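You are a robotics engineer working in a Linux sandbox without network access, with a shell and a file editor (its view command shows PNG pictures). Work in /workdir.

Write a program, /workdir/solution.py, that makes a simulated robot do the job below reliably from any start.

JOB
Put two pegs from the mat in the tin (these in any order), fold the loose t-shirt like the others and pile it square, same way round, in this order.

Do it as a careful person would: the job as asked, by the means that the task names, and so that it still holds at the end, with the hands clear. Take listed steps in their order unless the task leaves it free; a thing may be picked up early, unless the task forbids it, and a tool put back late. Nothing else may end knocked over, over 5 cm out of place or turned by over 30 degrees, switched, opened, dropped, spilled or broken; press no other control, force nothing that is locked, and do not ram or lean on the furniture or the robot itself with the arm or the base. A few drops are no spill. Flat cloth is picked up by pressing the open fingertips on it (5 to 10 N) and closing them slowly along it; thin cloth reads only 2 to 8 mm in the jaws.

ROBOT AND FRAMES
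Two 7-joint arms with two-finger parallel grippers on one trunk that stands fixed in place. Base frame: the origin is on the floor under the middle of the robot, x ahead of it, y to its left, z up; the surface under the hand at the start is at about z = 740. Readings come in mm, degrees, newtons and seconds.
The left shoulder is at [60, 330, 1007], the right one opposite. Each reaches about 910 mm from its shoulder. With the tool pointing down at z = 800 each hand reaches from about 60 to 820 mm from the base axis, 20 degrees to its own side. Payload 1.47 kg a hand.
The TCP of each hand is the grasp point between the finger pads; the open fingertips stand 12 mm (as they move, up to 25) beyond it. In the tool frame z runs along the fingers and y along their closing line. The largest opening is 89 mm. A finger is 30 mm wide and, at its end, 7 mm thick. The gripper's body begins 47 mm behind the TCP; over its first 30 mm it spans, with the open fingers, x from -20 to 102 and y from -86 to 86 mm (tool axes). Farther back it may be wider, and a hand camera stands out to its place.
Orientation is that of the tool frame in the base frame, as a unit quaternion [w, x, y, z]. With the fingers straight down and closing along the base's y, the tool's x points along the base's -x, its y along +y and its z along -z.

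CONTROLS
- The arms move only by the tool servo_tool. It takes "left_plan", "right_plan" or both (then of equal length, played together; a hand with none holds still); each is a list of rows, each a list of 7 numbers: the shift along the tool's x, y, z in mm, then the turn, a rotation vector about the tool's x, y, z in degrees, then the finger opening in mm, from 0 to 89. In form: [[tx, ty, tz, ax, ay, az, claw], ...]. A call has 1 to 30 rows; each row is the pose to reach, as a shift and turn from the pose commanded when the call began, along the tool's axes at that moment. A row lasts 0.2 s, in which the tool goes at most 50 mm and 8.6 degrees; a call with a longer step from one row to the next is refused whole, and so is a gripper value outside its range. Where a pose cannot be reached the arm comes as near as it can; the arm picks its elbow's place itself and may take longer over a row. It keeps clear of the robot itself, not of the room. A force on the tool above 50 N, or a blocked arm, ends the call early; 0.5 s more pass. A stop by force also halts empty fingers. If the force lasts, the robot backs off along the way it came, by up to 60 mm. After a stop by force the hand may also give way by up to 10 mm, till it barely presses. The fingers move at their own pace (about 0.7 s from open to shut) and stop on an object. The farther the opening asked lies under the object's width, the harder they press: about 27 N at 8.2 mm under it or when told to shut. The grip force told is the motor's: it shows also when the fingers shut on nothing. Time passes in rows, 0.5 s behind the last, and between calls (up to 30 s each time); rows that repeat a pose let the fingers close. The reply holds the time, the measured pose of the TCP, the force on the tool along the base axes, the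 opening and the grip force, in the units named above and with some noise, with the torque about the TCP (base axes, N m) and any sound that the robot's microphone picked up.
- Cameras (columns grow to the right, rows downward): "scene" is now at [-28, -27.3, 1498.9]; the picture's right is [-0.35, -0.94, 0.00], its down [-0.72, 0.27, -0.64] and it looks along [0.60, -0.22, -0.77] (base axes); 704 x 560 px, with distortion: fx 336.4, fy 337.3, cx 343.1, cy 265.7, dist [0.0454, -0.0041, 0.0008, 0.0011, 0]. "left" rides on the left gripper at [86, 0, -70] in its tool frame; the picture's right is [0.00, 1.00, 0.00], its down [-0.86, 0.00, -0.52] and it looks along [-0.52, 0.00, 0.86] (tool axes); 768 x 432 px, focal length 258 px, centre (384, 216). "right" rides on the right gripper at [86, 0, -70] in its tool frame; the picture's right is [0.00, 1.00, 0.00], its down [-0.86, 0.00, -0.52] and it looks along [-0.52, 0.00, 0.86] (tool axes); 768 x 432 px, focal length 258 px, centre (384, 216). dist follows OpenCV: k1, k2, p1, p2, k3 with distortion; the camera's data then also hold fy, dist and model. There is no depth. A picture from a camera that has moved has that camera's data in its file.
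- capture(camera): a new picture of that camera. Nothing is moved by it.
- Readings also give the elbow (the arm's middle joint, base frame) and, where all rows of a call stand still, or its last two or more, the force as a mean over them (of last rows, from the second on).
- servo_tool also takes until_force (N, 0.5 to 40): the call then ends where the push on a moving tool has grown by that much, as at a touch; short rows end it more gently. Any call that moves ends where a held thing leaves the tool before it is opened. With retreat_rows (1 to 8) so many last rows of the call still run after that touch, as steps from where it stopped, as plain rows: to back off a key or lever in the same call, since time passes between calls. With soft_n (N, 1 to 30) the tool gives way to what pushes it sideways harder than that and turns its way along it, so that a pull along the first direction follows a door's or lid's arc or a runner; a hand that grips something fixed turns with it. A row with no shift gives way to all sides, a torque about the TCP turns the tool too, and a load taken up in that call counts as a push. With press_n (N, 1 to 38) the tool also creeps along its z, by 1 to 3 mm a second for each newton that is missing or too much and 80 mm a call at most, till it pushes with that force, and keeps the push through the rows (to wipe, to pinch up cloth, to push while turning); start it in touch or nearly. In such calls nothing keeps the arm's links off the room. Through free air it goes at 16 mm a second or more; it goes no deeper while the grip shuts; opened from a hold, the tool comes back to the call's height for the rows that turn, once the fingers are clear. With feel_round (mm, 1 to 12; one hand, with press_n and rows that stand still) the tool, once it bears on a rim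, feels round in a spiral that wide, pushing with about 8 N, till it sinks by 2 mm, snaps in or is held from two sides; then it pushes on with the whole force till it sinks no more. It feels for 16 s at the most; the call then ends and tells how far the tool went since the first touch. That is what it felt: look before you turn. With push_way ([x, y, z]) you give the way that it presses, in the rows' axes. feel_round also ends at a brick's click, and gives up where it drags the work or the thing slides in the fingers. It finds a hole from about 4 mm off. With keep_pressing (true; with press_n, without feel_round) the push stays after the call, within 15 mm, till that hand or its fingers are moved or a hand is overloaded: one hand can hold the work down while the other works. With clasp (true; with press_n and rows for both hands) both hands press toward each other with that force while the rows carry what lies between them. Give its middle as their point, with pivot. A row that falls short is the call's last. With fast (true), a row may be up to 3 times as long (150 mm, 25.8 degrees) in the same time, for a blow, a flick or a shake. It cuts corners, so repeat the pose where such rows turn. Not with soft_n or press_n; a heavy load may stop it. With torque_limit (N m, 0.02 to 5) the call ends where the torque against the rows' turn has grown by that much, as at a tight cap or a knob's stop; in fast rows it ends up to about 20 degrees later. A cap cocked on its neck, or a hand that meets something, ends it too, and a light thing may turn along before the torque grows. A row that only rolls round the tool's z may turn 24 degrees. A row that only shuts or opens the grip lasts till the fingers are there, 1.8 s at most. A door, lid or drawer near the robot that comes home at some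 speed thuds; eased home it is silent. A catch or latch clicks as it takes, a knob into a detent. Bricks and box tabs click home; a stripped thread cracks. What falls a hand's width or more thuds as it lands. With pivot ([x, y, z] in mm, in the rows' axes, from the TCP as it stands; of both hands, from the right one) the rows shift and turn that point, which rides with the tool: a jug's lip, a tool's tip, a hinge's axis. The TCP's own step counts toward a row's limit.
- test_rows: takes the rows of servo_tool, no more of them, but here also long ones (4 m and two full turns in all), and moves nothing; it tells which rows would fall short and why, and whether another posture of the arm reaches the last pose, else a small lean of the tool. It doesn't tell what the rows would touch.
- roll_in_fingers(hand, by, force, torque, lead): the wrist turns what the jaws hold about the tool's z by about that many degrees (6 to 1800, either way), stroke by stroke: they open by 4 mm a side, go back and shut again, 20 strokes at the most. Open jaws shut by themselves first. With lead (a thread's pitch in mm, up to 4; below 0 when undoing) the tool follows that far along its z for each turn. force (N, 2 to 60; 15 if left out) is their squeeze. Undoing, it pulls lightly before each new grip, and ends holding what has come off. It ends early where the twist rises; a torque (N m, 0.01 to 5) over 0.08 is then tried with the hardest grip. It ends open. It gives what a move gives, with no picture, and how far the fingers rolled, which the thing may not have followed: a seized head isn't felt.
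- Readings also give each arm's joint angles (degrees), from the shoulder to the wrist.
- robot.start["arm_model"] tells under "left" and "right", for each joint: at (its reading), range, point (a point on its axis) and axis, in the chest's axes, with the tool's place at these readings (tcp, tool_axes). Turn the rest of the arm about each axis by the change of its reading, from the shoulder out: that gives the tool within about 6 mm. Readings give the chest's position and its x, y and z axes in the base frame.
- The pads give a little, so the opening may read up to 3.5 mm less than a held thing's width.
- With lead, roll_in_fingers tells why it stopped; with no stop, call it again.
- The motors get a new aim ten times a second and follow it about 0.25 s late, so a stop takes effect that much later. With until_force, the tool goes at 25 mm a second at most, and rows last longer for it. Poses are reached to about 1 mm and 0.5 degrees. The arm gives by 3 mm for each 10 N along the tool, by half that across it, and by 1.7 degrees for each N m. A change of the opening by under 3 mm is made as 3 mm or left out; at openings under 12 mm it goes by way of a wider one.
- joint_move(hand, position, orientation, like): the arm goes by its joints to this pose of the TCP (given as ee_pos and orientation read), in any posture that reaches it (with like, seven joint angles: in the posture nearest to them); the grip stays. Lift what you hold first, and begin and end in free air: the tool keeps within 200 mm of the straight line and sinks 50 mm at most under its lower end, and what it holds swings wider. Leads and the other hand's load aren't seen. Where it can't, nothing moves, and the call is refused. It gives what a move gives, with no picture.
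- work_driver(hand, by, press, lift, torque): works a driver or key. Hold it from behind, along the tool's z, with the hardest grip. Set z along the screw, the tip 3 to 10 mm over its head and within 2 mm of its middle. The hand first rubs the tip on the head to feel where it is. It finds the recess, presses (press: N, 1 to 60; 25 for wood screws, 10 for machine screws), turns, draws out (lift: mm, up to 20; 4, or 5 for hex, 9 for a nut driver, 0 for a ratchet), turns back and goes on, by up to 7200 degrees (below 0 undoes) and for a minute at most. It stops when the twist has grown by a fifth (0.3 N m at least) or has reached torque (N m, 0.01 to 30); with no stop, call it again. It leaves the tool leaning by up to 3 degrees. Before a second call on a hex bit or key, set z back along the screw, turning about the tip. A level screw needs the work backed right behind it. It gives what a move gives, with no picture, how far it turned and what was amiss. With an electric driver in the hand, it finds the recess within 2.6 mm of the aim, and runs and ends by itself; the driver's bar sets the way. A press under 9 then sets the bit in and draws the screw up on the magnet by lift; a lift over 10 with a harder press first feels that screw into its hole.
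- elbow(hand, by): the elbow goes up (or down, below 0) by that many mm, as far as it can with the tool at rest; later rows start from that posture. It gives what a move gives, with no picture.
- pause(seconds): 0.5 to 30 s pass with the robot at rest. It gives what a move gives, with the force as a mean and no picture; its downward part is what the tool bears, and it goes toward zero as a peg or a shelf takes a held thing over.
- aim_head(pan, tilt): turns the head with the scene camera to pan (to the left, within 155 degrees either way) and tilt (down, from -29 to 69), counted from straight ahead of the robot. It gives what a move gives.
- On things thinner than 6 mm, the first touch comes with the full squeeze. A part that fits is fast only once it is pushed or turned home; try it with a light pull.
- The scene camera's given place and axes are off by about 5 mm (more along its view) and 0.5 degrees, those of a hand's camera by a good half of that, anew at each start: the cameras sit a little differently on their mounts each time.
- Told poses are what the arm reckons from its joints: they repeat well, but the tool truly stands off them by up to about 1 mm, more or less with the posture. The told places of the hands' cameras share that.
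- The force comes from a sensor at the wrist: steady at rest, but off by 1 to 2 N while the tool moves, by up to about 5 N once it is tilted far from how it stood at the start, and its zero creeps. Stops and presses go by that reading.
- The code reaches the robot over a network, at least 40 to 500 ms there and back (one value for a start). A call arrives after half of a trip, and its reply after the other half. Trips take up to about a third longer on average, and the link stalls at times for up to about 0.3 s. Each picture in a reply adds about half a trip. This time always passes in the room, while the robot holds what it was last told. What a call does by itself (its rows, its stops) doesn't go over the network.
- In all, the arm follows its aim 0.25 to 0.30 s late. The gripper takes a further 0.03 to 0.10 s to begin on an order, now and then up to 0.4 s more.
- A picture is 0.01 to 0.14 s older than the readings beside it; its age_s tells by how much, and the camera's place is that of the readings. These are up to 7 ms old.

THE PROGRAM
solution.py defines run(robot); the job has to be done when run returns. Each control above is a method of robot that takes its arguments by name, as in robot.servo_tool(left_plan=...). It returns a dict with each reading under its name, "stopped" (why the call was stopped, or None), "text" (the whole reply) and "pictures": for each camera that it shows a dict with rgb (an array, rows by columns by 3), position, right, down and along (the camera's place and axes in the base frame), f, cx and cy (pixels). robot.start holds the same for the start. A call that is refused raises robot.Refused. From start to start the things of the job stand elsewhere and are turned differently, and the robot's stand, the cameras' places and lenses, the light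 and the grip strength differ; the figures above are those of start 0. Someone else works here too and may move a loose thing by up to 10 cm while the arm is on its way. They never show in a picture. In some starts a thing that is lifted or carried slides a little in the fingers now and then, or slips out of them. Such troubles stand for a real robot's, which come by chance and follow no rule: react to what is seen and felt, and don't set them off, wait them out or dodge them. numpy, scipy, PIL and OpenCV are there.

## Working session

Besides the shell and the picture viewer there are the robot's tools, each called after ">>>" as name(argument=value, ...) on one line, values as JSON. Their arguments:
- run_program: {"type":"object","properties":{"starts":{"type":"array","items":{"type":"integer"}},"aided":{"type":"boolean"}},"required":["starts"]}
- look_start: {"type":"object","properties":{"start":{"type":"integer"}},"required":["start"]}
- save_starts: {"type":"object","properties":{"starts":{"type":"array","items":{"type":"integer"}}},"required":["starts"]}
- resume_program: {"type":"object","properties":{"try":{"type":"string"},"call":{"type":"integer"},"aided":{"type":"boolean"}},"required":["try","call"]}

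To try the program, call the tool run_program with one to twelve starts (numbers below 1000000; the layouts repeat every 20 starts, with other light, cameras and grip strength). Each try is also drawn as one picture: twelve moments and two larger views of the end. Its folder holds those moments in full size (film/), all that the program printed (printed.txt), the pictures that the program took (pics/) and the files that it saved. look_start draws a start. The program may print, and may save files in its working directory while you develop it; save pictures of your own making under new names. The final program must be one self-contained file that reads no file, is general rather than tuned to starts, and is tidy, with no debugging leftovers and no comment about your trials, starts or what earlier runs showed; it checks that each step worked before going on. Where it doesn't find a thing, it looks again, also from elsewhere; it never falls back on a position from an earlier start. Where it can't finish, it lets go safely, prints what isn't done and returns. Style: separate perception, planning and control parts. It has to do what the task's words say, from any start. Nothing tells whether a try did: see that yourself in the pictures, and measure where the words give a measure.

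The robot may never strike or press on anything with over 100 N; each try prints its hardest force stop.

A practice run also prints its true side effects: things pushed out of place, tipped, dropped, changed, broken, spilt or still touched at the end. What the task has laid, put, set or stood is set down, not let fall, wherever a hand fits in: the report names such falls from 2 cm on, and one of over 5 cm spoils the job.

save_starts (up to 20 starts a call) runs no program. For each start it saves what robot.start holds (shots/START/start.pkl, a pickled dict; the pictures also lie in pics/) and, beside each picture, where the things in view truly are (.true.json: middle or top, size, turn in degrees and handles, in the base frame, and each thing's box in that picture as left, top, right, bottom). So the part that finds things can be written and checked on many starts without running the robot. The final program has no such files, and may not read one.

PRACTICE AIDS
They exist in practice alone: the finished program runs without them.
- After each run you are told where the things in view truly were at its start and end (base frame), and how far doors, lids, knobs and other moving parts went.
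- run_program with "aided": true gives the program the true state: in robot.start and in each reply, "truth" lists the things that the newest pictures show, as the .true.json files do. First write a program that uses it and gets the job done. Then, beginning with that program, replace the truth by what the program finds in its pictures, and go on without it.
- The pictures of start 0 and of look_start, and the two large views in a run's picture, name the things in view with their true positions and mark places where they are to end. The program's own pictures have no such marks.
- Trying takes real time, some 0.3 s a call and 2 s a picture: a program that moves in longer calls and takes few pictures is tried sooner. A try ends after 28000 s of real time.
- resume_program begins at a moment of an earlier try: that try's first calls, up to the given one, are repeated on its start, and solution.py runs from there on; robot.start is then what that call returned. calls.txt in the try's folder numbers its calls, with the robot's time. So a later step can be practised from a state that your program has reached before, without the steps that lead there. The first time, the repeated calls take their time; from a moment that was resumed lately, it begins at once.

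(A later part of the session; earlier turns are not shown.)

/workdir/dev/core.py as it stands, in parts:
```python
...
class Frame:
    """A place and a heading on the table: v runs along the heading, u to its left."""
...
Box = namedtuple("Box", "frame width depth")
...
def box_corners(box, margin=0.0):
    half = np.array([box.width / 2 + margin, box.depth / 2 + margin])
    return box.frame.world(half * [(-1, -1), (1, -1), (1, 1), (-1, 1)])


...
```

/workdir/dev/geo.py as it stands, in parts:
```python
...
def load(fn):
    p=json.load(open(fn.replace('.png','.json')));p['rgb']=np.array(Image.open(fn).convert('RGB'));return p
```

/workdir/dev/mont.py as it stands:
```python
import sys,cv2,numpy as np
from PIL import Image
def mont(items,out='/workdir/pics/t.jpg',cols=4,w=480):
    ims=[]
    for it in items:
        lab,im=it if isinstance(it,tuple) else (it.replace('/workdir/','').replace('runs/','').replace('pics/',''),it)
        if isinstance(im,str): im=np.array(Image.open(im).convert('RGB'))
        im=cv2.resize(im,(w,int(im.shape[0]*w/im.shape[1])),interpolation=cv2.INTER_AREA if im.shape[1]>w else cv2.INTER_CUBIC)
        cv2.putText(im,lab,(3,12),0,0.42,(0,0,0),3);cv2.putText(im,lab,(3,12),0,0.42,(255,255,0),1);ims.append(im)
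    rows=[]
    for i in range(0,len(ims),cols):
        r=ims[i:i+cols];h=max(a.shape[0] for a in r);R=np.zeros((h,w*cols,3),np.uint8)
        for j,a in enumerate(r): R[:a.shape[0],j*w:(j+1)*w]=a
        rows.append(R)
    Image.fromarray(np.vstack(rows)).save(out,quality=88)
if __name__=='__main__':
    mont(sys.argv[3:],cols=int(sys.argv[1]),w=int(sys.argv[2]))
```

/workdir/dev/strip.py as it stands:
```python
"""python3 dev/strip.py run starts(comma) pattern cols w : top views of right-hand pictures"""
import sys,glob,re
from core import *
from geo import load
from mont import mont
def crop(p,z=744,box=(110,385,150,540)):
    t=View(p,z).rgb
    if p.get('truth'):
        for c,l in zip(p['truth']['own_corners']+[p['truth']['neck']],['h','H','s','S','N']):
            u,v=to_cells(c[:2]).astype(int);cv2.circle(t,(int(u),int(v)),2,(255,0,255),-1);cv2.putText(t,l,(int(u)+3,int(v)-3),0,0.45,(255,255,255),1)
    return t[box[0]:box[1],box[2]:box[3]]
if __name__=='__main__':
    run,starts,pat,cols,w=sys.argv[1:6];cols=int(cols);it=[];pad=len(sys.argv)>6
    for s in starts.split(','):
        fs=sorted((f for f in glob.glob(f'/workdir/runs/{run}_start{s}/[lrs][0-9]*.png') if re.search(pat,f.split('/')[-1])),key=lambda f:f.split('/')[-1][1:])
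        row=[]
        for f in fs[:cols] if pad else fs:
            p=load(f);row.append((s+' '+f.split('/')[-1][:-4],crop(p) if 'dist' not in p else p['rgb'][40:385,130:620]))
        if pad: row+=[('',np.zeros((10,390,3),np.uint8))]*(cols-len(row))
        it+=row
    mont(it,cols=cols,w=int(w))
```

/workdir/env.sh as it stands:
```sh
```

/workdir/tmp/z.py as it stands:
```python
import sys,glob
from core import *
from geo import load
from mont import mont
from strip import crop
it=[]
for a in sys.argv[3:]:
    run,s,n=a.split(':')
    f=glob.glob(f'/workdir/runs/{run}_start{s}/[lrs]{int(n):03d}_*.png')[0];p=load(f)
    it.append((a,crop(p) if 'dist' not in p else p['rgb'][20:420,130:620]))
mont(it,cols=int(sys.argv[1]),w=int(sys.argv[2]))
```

View /workdir/pics/t.jpg

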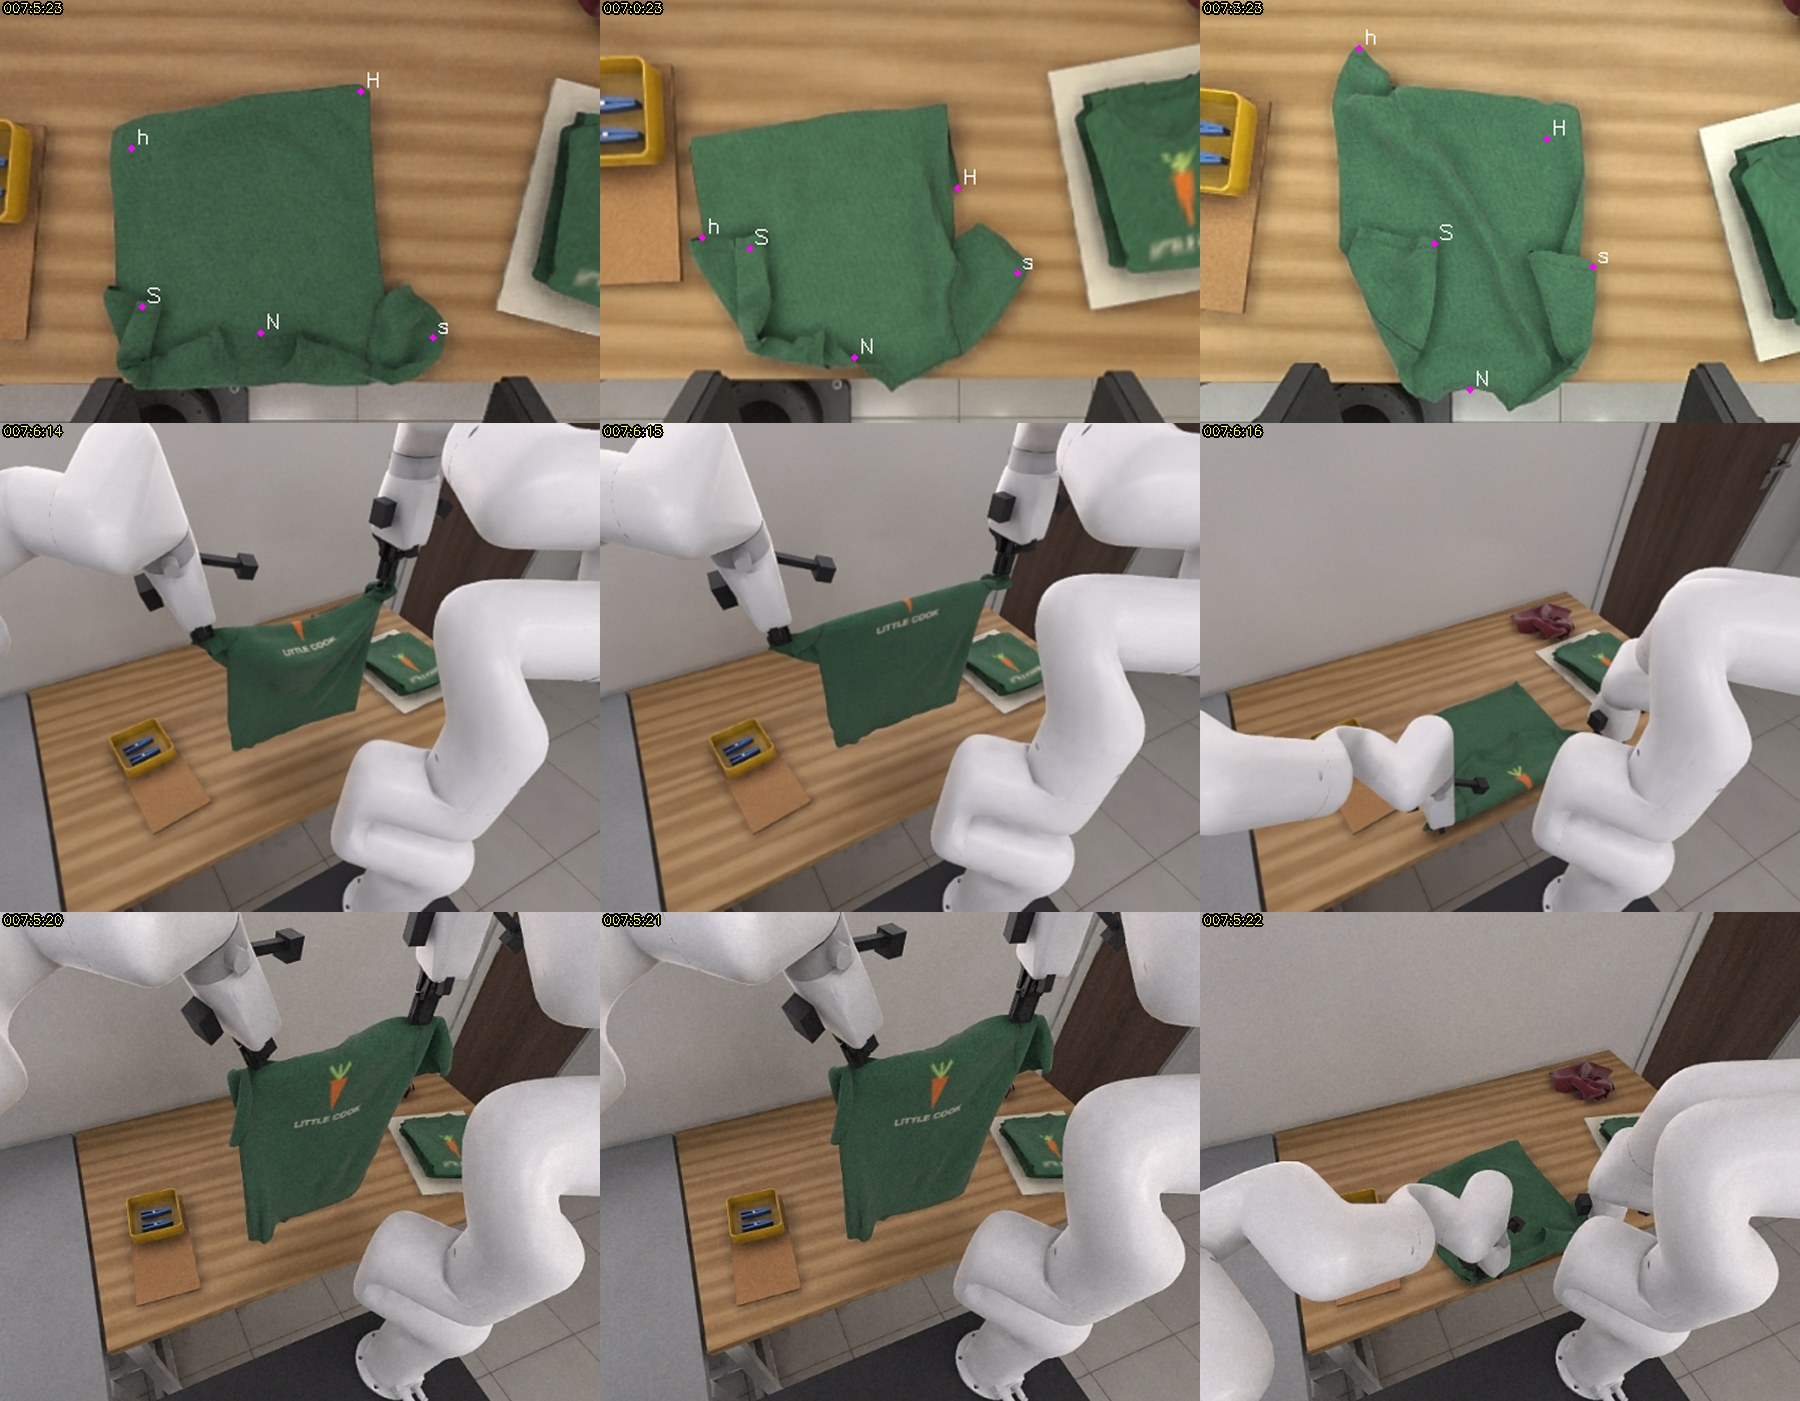

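```bash
cd /workdir; sed -n '/find_pile/,$p' runs/007_start6/log.txt | cut -c1-230 | head -40; head -5 runs/007_start6/calls.txt; sed -n 50,75p runs/007_start6/calls.txt | cut -c1-150; nproc; python3 -c "
import json;print(json.load(open('/workdir/runs/007_start6/r018_spread.json'))['all'])"
```

```text
[81|49.0|c29] find_pile 6 fast l [400,90,1000] gap 88.8 F [0.0,-0.2,0.1] q [42,-12,-7,124,-1,68,-9]; r [380,-400,1200] gap 88.8 F [0.0,-0.5,-0.3] q [-19,-49,0,129,10,70,-20]; 
[82|49.0|c30]   pic r008_find_pile [[587, -389, 742], [511, -408, 741], [490, -287, 741], [567, -458, 743], [415, -332, 741]] 0.17 867.0
[82|49.0|c30]   = find_motif [542.0, -822.1]
[82|49.0|c30]   = find_folded ((F(561,-818,3.0),230.9,239.0),[542.0, -822.1, 785.0])
[85|51.4|c31] find_pile 6 fast r [484,-818,1056] gap 88.8 F [-0.1,-0.4,-0.1] q [-28,24,-37,84,45,67,-76]; 
[87|51.4|c32]   pic r009_find_pile [[587, -389, 742], [511, -408, 741], [490, -287, 741], [567, -458, 743], [415, -332, 741]] 0.17 867.0
[87|51.4|c32]   = find_motif [543.5, -820.0]
[87|51.4|c32]   = find_folded ((F(566,-826,3.2),213.1,237.9),[543.5, -820.0, 785.0])
[87|51.4|c32]   = crossing [542.4, -820.2, 787.1]
[89|53.7|c33] spread.look_at_shirt 6 fast l [401,90,1000] gap 88.8 F [0.0,0.1,0.0] q [42,-11,-7,124,-1,68,-9]; r [381,-400,1201] gap 88.8 F [-0.1,-0.2,-0.4] q [-16,-48,-1,128,8,70,-18]; 
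[90|53.7|c34]   pic r010_spread [[587, -389, 742], [511, -408, 741], [490, -287, 741], [567, -458, 743], [415, -332, 741]] 0.17 867.0
[90|53.7|c34]   = find_yoke (F(577,-320,-140.6),8.3)
[92|56.2|c35] spread_by_corners.pinch 6 fast r [491,-287,842] gap 25.1 F [-0.1,0.2,0.1] q [-37,5,43,135,-6,41,91]; 
[103|57.5|c36] spread_by_corners.pinch 3 r [489,-287,772] gap 25.1 F [0.0,-0.1,0.4] q [-32,17,36,136,-19,32,100]; 
[154|60.7|c37] spread_by_corners.pinch 7 press_n r [492,-287,768] gap 3.6 F [-1.9,-0.4,6.8] q [-31,18,35,136,-20,32,101]; 
[205|63.9|c38] spread.spread_by_corners 12 r [418,-262,1309] gap 3.6 F [-0.3,0.0,-0.8] q [-36,-7,39,63,6,119,96]; 
[261|67.1|c40] spread.spread_by_corners 10 l [430,-170,958] gap 88.8 F [0.4,-0.1,-0.1] q [50,14,3,110,4,32,-10]; r [469,-560,1021] gap 3.6 F [-0.1,0.2,-0.1] q [-49,-2,19,110,1,72,60]; 
[275|67.1|c42]   pic l013_spread_by_corners [[381, -286, 742], [488, -438, 745], [473, -548, 978], [491, -266, 745], [479, -534, 742]] 0.24 1004.0
[311|69.7|c43] spread_by_corners.pinch 4 fast l [504,-272,845] gap 33.7 F [0.7,0.3,0.1] q [43,56,12,58,7,53,-55]; 
[339|71.0|c44] spread_by_corners.pinch 3 l [504,-272,774] gap 33.7 F [0.2,0.3,-0.2] q [42,62,13,60,7,46,-57]; 
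[422|74.4|c45] spread_by_corners.pinch 7 press_n l [506,-274,770] gap 4.3 F [-1.1,1.0,7.4] q [43,63,13,58,7,46,-56]; 
[505|77.8|c46] spread.spread_by_corners 9 l [474,-195,1146] gap 4.3 F [0.3,-0.1,-0.5] q [48,26,7,60,-4,74,-46]; r [480,-577,1155] gap 3.6 F [-0.2,0.1,-0.7] q [-47,5,18,80,-2,95,61]; 
[570|80.9|c48] spread.spread_by_corners 16 until_force l [475,-158,1150] gap 4.3 F [-0.1,-1.6,-0.6] q [45,24,7,60,-3,80,-49]; r [481,-616,1156] gap 3.6 F [-0.1,1.7,-0.7] q [-48,10,16,74,-3,97,58]; stopped in row 8 (left hand): the
[685|86.8|c50] spread.spread_by_corners 19 l [324,-168,781] gap 4.3 F [0.2,-0.8,-0.1] q [55,32,8,105,-6,43,-33]; r [327,-607,779] gap 3.6 F [0.0,0.5,0.1] q [-56,6,9,147,-2,28,45]; 
[719|89.0|c52] spread_by_corners.let_go 3 r [326,-607,854] gap 27.7 F [-0.4,0.0,-0.3] q [-55,-6,9,144,2,42,42]; 
[749|91.1|c53] spread_by_corners.look_at_shirt 7 fast r [380,-402,1200] gap 88.8 F [-0.1,-0.1,-0.5] q [-26,-49,4,129,15,71,-24]; 
[755|91.1|c54]   pic r017_spread_by_corners [[621, -225, 742], [618, -566, 754], [331, -577, 762], [334, -155, 752], [457, -393, 746]] 0.66 775.0
[755|91.1|c54]   = find_yoke (F(440,-585,-258.2),5.8)
[774|93.4|c55] spread_by_corners.let_go 3 l [324,-169,856] gap 28.4 F [0.1,0.0,0.0] q [54,25,9,102,-5,53,-34]; 
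[778|95.3|c56] spread.look_at_shirt 5 fast l [400,90,1000] gap 88.8 F [-0.1,0.2,-0.3] q [38,-11,-3,124,-1,68,-9]; r [380,-400,1200] gap 88.8 F [0.1,-0.2,-0.5] q [-26,-48,4,128,15,72,-24]; 
[779|95.3|c57]   pic r018_spread [[621, -225, 742], [618, -566, 753], [331, -577, 762], [336, -150, 751], [457, -394, 746]] 0.67 769.0
[779|95.3|c57]   = find_yoke (F(440,-586,-258.1),6.0)
[783|98.2|c58] spread_by_corners.pinch 8 fast r [317,-140,841] gap 34.3 F [-0.3,0.1,-0.1] q [18,-18,19,157,9,40,-95]; 
[791|99.6|c59] spread_by_corners.pinch 3 r [319,-142,771] gap 34.3 F [-0.6,0.2,0.1] q [16,-3,21,160,3,23,-91]; 
[829|102.6|c60] spread_by_corners.pinch 7 press_n r [321,-141,768] gap 4.3 F [-1.4,-1.0,7.6] q [16,-2,21,159,2,23,-90]; 
[881|105.8|c61] spread.spread_by_corners 12 r [418,-261,1309] gap 4.0 F [-0.3,0.0,-1.0] q [4,-5,6,62,1,119,-80]; 
[938|108.9|c63] spread.spread_by_corners 10 l [430,-170,959] gap 88.8 F [0.7,0.1,-0.1] q [50,14,3,110,4,32,-10]; r [471,-560,1021] gap 4.0 F [-0.1,0.0,-0.1] q [-11,-2,-18,110,0,71,-119]; 
[953|108.9|c65]   pic l021_spread_by_corners [[397, -424, 755], [482, -294, 743], [374, -336, 741], [473, -576, 1007], [501, -554, 746]] 0.29 1011.0
[992|111.2|c66] spread_by_corners.pinch 3 fast l [558,-302,847] gap 34.0 F [0.4,0.9,-0.3] q [40,59,16,63,11,28,-41]; 
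[1022|112.6|c67] spread_by_corners.pinch 3 l [558,-300,775] gap 34.0 F [0.5,0.4,-0.7] q [40,66,16,61,11,24,-43]; 
1 3.6 s joint_move
2 7.0 s joint_move
3 8.9 s servo_tool
4 9.1 s capture
5 11.6 s servo_tool
50 86.8 s servo_tool
51 87.1 s capture
52 89.0 s servo_tool
53 91.1 s servo_tool
54 91.5 s capture
55 93.4 s servo_tool
56 95.3 s servo_tool
57 95.5 s capture
58 98.2 s servo_tool
59 99.6 s servo_tool
60 102.6 s servo_tool
61 105.8 s servo_tool
62 106.0 s capture
63 108.9 s servo_tool
64 109.1 s capture
65 109.5 s capture
66 111.2 s servo_tool
67 112.6 s servo_tool
68 116.2 s servo_tool
69 119.8 s servo_tool
70 120.0 s capture
71 122.8 s servo_tool
72 123.1 s capture
73 128.6 s servo_tool
74 128.8 s capture
75 130.8 s servo_tool
2
[{'name': 'peg', 'centre': [624.0, -44.0, 760.0], 'size': [74.0, 18.0, 16.0], 'yaw': -82.0, 'tilt': 0, 'foot_top_z': [752.0, 768.0]}, {'name': 'tin', 'top': [607.0, -51.0, 752.0], 'size': [110.0, 110.0], 'yaw': -83.0}, {'name': 'peg', 'centre': [585.0, -50.0, 760.0], 'size': [74.0, 18.0, 16.0], 'yaw': -84.0, 'tilt': 0, 'foot_top_z': [752.0, 768.0]}, {'name': 'green t-shirt', 'centre': [417.0, -395.0, 746.0], 'corners': [[306.0, -149.0, 757.0], [314.0, -624.0, 754.0], [618.0, -566.0, 753.0], [621.0, -225.0, 742.0]], 'top_z': 769.0, 'own_corners': [[621.0, -225.0, 742.0], [618.0, -566.0, 753.0], [331.0, -577.0, 762.0], [336.0, -150.0, 751.0]], 'lies_open': 0.67, 'neck': [457.0, -394.0, 746.0]}, {'name': 'mat', 'centre': [537.0, -60.0, 744.0], 'size': [140.0, 280.0, 8.0], 'yaw': -83.0, 'tilt': 0, 'foot_top_z': [740.0, 748.0]}, {'name': 'tin', 'centre': [607.0, -51.0, 768.0], 'size': [120.0, 120.0, 40.0], 'yaw': -83.0, 'tilt': 0, 'foot_top_z': [748.0, 788.0]}]
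```

```bash
cd /workdir; . ./env.sh; cat > tmp/lay.py <<'E'
import json,glob,numpy as np
from core import *
for s in range(20):
    T={}
    for f in glob.glob(f'/workdir/shots/{s}/**/*.true.json',recursive=True):
        d=json.load(open(f));d=d if isinstance(d,list) else d.get('things',d)
        for t in d:
            if 'size' in t and 'centre' in t and len(t['size'])==3: T.setdefault(t['name'],{})[tuple(t['centre'])]=t
    o=[]
    for n in T:
        if 'peg' in n: continue
        for t in T[n].values():
            c=box_corners(Box(Frame(t['centre'][:2],t.get('yaw',0)),t['size'][1],t['size'][0]))
            k=c[np.argmax(c[:,1])] if t['centre'][1]<-400 else c[np.argmin(c[:,1])]
            o.append(f"{n[:9]} {k.round().astype(int).tolist()} x0={c[:,0].min():.0f}"+(f" z{t['foot_top_z']}" if s==0 else ''))
    print(s,*sorted(o))
E
python3 tmp/lay.py | cut -c1-330; python3 - <<'E'
import json,glob
for f in sorted(glob.glob('/workdir/runs/007_start4/[lrs]0*.json'),key=lambda f:f.split('/')[-1][1:]):
    d=json.load(open(f));a=[(t['centre'],t['yaw']) for t in d['all'] or [] if 'fold' in t['name'] or 'pile' in t['name']]
    if a and f.split('/')[-1][0]=='s': print(f.split('/')[-1][:12],d['call'],a[-1])
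E
grep -h "servo\|pinch\|spread" runs/006_start0/log.txt | tail -8 | cut -c1-60
```

```text
0 mat [413, -106] x0=408 z[740.0, 748.0] tin [562, -90] x0=558 z[748.0, 788.0]
1 mat [585, -139] x0=325 tin [579, -126] x0=468
2 mat [420, -184] x0=413 tin [569, -166] x0=563
3 mat [653, -89] x0=376 tin [644, -78] x0=525
4 mat [387, -174] x0=320 tin [514, -93] x0=455
5 mat [622, -61] x0=343 tin [613, -50] x0=493
6 mat [407, -146] x0=390 tin [554, -118] x0=539
7 mat [402, -67] x0=383 tin [550, -36] x0=533
8 mat [390, -42] x0=390 tin [540, -32] x0=540
9 cream lin [352, -624] x0=326 folded gr [376, -649] x0=357 folded gr [389, -646] x0=363 mat [630, -181] x0=365 tin [623, -168] x0=510
10 mat [371, -94] x0=358 tin [519, -71] x0=509
11 cream lin [621, -625] x0=326 folded gr [588, -655] x0=358 folded gr [605, -646] x0=370 mat [621, -149] x0=342 tin [612, -139] x0=492
12 mat [354, -118] x0=330 tin [500, -83] x0=479
13 cream lin [418, -637] x0=414 folded gr [443, -660] x0=443 folded gr [456, -652] x0=448 mat [382, -183] x0=380 tin [532, -171] x0=530
14 mat [436, -102] x0=405 tin [581, -58] x0=554
15 mat [607, -107] x0=338 tin [600, -94] x0=485
16 mat [680, -95] x0=401 tin [670, -85] x0=550
17 mat [438, -174] x0=402 tin [581, -125] x0=550
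18 cream lin [318, -621] x0=310 folded gr [343, -643] x0=339 folded gr [358, -635] x0=343 mat [625, -138] x0=345 tin [616, -127] x0=496
19 mat [641, -103] x0=362 tin [631, -92] x0=512
s012_spread_ 41 ([522.0, -723.0, 758.0], -85.0)
s014_spread_ 47 ([522.0, -723.0, 758.0], -85.0)
s015_spread_ 49 ([522.0, -723.0, 758.0], -85.0)
s016_spread_ 51 ([522.0, -723.0, 758.0], -85.0)
s020_spread_ 64 ([522.0, -723.0, 758.0], -85.0)
s022_spread_ 70 ([522.0, -723.0, 758.0], -85.0)
s023_spread_ 72 ([522.0, -723.0, 758.0], -85.0)
s024_spread_ 74 ([516.0, -720.0, 758.0], -82.0)
s028_spread_ 87 ([524.0, -724.0, 758.0], -82.0)
s030_spread_ 93 ([524.0, -724.0, 758.0], -82.0)
s031_spread_ 95 ([524.0, -724.0, 758.0], -82.0)
s032_spread_ 97 ([555.0, -747.0, 758.0], -98.0)
s038_lay_by_ 115 ([555.0, -747.0, 758.0], -98.0)
s040_spread_ 123 ([447.0, -741.0, 779.0], -71.0)
s043_spread_ 134 ([555.0, -747.0, 758.0], -98.0)
s045_spread_ 140 ([555.0, -747.0, 758.0], -98.0)
s046_spread_ 142 ([555.0, -747.0, 758.0], -98.0)
s047_spread_ 144 ([555.0, -747.0, 758.0], -98.0)
s051_spread_ 157 ([555.0, -747.0, 758.0], -98.0)grep: runs/006_start0/log.txt: No such file or directory
```

```bash
cd /workdir; . ./env.sh; grep -E "\|c(7[0-6]|9[2-9])\]" runs/007_start4/log.txt | cut -c1-260; ls runs; f=$(ls -d runs/006*|head -1); tail -12 $f/log.txt | cut -c1-70; python3 - <<'E'
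import json,glob
from core import *
for s in range(12):
    d=json.load(open(glob.glob(f'/workdir/runs/007_start{s}/r009*.json')[0]))
    o=[]
    for t in d['all']:
        if 'fold' in t['name'] or 'cream' in t['name']:
            c=box_corners(Box(Frame(t['centre'][:2],t.get('yaw',0)),t['size'][1],t['size'][0]));k=c[np.argsort(-c[:,1])[:2]]
            o.append(f"{t['name'][:5]} {k.round().astype(int).tolist()}"+(f" {t['size']} {t['centre']} {t['yaw']} {t['foot_top_z']}" if s<1 else ''))
    print(s,*o)
E
python3 tmp/z.py 4 450 007:4:23 007:4:24 007:4:31 007:4:32
```

```text
[1011|115.4|c71] spread.spread_by_corners 16 until_force l [477,-125,1153] gap 2.0 F [0.2,-1.6,-0.4] q [39,23,13,61,-6,85,-25]; r [480,-651,1154] gap 3.6 F [-0.2,1.6,-0.3] q [-22,15,-20,68,5,98,-131]; stopped in row 13 (left hand): the force on the tool change
[1077|120.4|c73] spread.spread_by_corners 19 l [322,-134,781] gap 2.0 F [0.3,-1.1,0.1] q [46,28,15,113,-11,40,-7]; r [325,-644,781] gap 3.6 F [-0.5,1.6,2.6] q [-30,10,-20,142,7,29,-145]; 
[1108|122.4|c75] spread_by_corners.let_go 3 r [325,-644,855] gap 27.7 F [0.0,0.0,0.2] q [-29,-1,-21,139,-1,43,-139]; 
[1125|124.5|c76] spread_by_corners.look_at_shirt 7 fast r [380,-401,1200] gap 88.5 F [-0.5,1.3,0.2] q [-35,-49,8,128,21,74,-29]; 
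[1365|156.3|c92] spread.spread_by_corners 10 l [475,-178,1148] gap 3.1 F [0.6,0.0,-0.1] q [42,27,14,57,-8,80,-24]; r [480,-600,1154] gap 3.9 F [-0.2,-0.3,-0.5] q [-24,8,-10,77,2,96,-124]; 
[1395|160.1|c94] spread.spread_by_corners 16 until_force l [476,-119,1153] gap 3.1 F [0.1,-1.4,0.0] q [38,23,14,60,-6,87,-28]; r [481,-657,1155] gap 3.9 F [0.0,1.5,0.2] q [-29,16,-12,66,3,99,-130]; stopped in row 14 (left hand): the force on the tool changed b
[1451|165.0|c96] spread.spread_by_corners 19 l [323,-127,781] gap 3.1 F [0.4,-0.6,0.3] q [45,27,16,114,-11,40,-10]; r [325,-650,780] gap 3.9 F [0.1,0.8,-0.1] q [-36,10,-14,140,5,29,-144]; 
[1479|167.6|c98] spread_by_corners.let_go 3 r [326,-651,854] gap 28.0 F [0.1,0.0,0.0] q [-36,0,-15,138,0,42,-141]; 
[1500|169.7|c99] spread_by_corners.look_at_shirt 7 fast r [380,-399,1200] gap 88.8 F [-0.5,1.2,0.4] q [-42,-50,11,128,25,75,-33]; 
002_start1
003_start0
004_start0
004_start1
004_start10
004_start11
004_start12
004_start16
004_start17
004_start19
004_start2
004_start3
004_start4
004_start5
005_start0
005_start1
005_start10
005_start11
005_start2
005_start3
005_start4
005_start5
005_start6
005_start7
005_start8
005_start9
006_start1
006_start2
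006_start4
006_start9
007_start0
007_start1
007_start10
007_start11
007_start2
007_start3
007_start4
007_start5
007_start6
007_start7
007_start8
007_start9
[120|53.4|c41]   pic r010_find_pile [[444, -360, 742], [519, -342, 741
[120|53.4|c41]   = find_motif [455.9, -771.1]
[120|53.4|c41]   = find_folded ((F(477,-779,-3.5),209.7,234.3),[455.9,
[120|53.4|c41]   = crossing [457.1, -770.8, 780.2]
[120|53.4|c41] (F(477,-779,-3.5),209.7,234.3,780.2)
[127|57.2|c42]  15 r [330,-420,899] gap 88.8 F [0.1,-0.3,0.2] q [-22,-
[129|58.4|c43]  3 r [281,-421,800] gap 88.8 F [0.3,-0.3,-0.2] q [-24,-
[132|59.7|c44]  1 r [240,-420,799] gap 88.8 F [-0.1,0.0,0.0] q [-13,-4
[134|61.0|c45]  1 r [201,-419,801] gap 88.8 F [-0.4,0.6,-0.1] q [12,-1
[136|61.9|c46]  1 r [196,-420,801] gap 88.8 F [0.2,-0.4,-0.3] q [13,-1
[136|61.9|c46] mishap a pose was out of reach
[136|61.9|c46] END
0 folde [[643, -602], [404, -653]] [215.0, 244.0, 21.0] [546.0, -733.0, 779.0] -78.0 [769.0, 789.0] folde [[661, -595], [420, -633]] [215.0, 244.0, 21.0] [557.0, -720.0, 758.0] -81.0 [746.0, 770.0] cream [[682, -579], [377, -633]] [250.0, 310.0, 8.0] [551.0, -729.0, 744.0] -80.0 [740.0, 748.0]
1 folde [[363, -663], [606, -680]] folde [[378, -658], [620, -688]] cream [[342, -636], [650, -669]]
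2 folde [[621, -675], [385, -734]] folde [[638, -667], [399, -714]] cream [[657, -648], [355, -718]]
3 folde [[578, -670], [343, -737]] folde [[595, -662], [357, -717]] cream [[615, -643], [314, -718]]
4 folde [[616, -611], [374, -645]] folde [[634, -605], [391, -627]] cream [[654, -587], [346, -625]]
5 folde [[399, -673], [637, -728]] folde [[416, -670], [651, -737]] cream [[383, -642], [682, -722]]
6 folde [[684, -717], [441, -730]] folde [[698, -715], [454, -720]] cream [[725, -698], [415, -708]]
7 folde [[419, -617], [645, -708]] folde [[437, -610], [658, -713]] cream [[404, -586], [690, -708]]
8 folde [[426, -658], [658, -733]] folde [[441, -655], [670, -739]] cream [[409, -628], [702, -729]]
9 folde [[376, -649], [619, -671]] folde [[389, -646], [631, -676]] cream [[352, -624], [660, -657]]
10 folde [[577, -635], [341, -694]] folde [[592, -625], [353, -676]] cream [[613, -608], [311, -678]]
11 folde [[588, -655], [358, -734]] folde [[605, -646], [370, -713]] cream [[621, -625], [326, -721]]
```

View /workdir/pics/t.jpg

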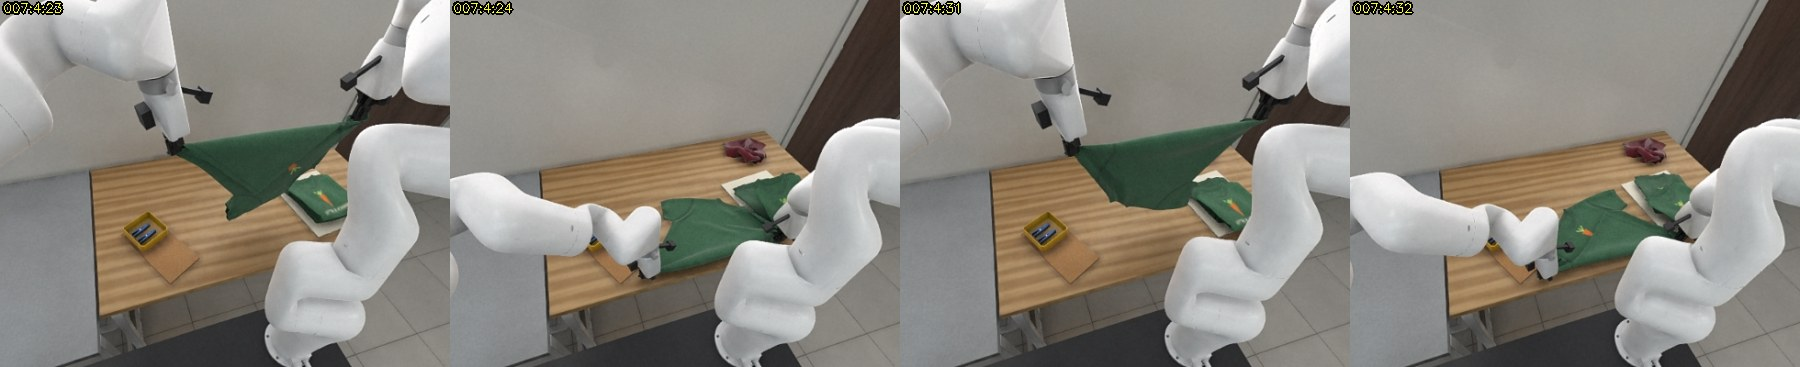

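```bash
cd /workdir; . ./env.sh; cat dev/ed.py; cat dev/dry.py | head -70; cat tmp/d1.py | head -50
```

```text
import glob
def sub(a,b):
    hits=[f for f in glob.glob('/workdir/parts/*.py') if a in open(f).read()]
    assert len(hits)==1 and open(hits[0]).read().count(a)==1,(hits,a)
    s=open(hits[0]).read();open(hits[0],'w').write(s.replace(a,b))
def between(a,b,new):
    hits=[f for f in glob.glob('/workdir/parts/*.py') if a in open(f).read()]
    assert len(hits)==1 and open(hits[0]).read().count(a)==1,(hits,a)
    s=open(hits[0]).read();i=s.index(a);j=s.index(b,i+len(a)) if b else len(s);open(hits[0],'w').write(s[:i]+new+s[j:])
"""kinematic dry run with drawn shirts"""
import os,sys,numpy as np,cv2
os.makedirs('/workdir/tmp/start1',exist_ok=True);os.chdir('/workdir/tmp/start1');open('log.txt','w')
import fake,spy,core
from core import *
from geo import load
def poly(fr,pts):
    m=np.zeros(GRID_SHAPE,np.uint8);cv2.fillPoly(m,[np.round(to_cells(fr.world(pts))).astype(np.int32)],1);return m>0
FULL=np.vstack([SHIRT_HALF,SHIRT_HALF[::-1]*[-1,1]])
def pic(mask,motif=None,eye=(420,-400,1300)):
    im=np.zeros(GRID_SHAPE+(3,),np.uint8);im[:]=(200,160,110);im[mask]=(70,110,80)
    if motif is not None: cv2.circle(im,tuple(to_cells(motif).astype(int).tolist()),8,(230,110,40),-1)
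    c=to_cells(eye[:2]);return dict(rgb=im,position=np.array(eye,float),right=np.array([0,-1.,0]),down=np.array([-1.,0,0]),along=np.array([0,0,-1.]),f=(eye[2]-744)/2,cx=c[0],cy=c[1])
class F(fake.Fake):
    q=[]
    def capture(s,camera): return {'pictures':{camera:s.q.pop(0) if len(s.q)>1 else s.q[0]}}
def show():
    for l in open('log.txt'):
        if 'pic ' not in l: print(l[:230].rstrip().replace('F [0.0,0.0,0.0] ','').replace('F [0.0,0.0,0.1] ',''))
from dry import *
def exp(sp,core):
    r=sp.r;job=core.Job(sp);job.get_ready();job.pile=Pile(Frame((500,-780),10),210,234,785);job.tin=Box(Frame((570,-30),0),122,122)
    core.TWIST=90;core.SWEEP=40
    D=Frame((560,-570),145);D2=Frame((500,-420),145);fl=Frame((285,-335),1)
    a=FULL.copy();a[:,0]=np.minimum(a[:,0],104);b=a.copy();b[:,0]=np.maximum(b[:,0],-104);c=b.copy();c[:,1]=np.minimum(c[:,1],232)
    s1=FULL.copy();s1[(s1[:,1]<250)&(s1[:,0]>104),0]=104;s3=a.copy();s3[(s3[:,1]<250)&(s3[:,0]<-104),0]=-104
    Dp=np.array([*SHIRT_HALF[:8],(171,460),(-172,200),*(SHIRT_HALF[:7][::-1]*[-1,1])])
    pk=pic(poly(Frame((620,-335),181),c),(490,-335))
    r.q=[load('/workdir/runs/005_start1/v01_heap.png'),load('/workdir/runs/005_start1/v05_tip.png'),pic(poly(D,Dp),D.world((0,135))),pic(poly(D2,Dp),D2.world((0,135))),pic(poly(fl,FULL)),pic(poly(fl,s1)),pic(poly(fl,a)),pic(poly(fl,s3)),pic(poly(fl,b)),pk]
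    flat=job.spread();job.carry(job.fold_in_half(*job.fold_sides(*flat)))
spy.main(F(1),exp,scene=False);show()
```

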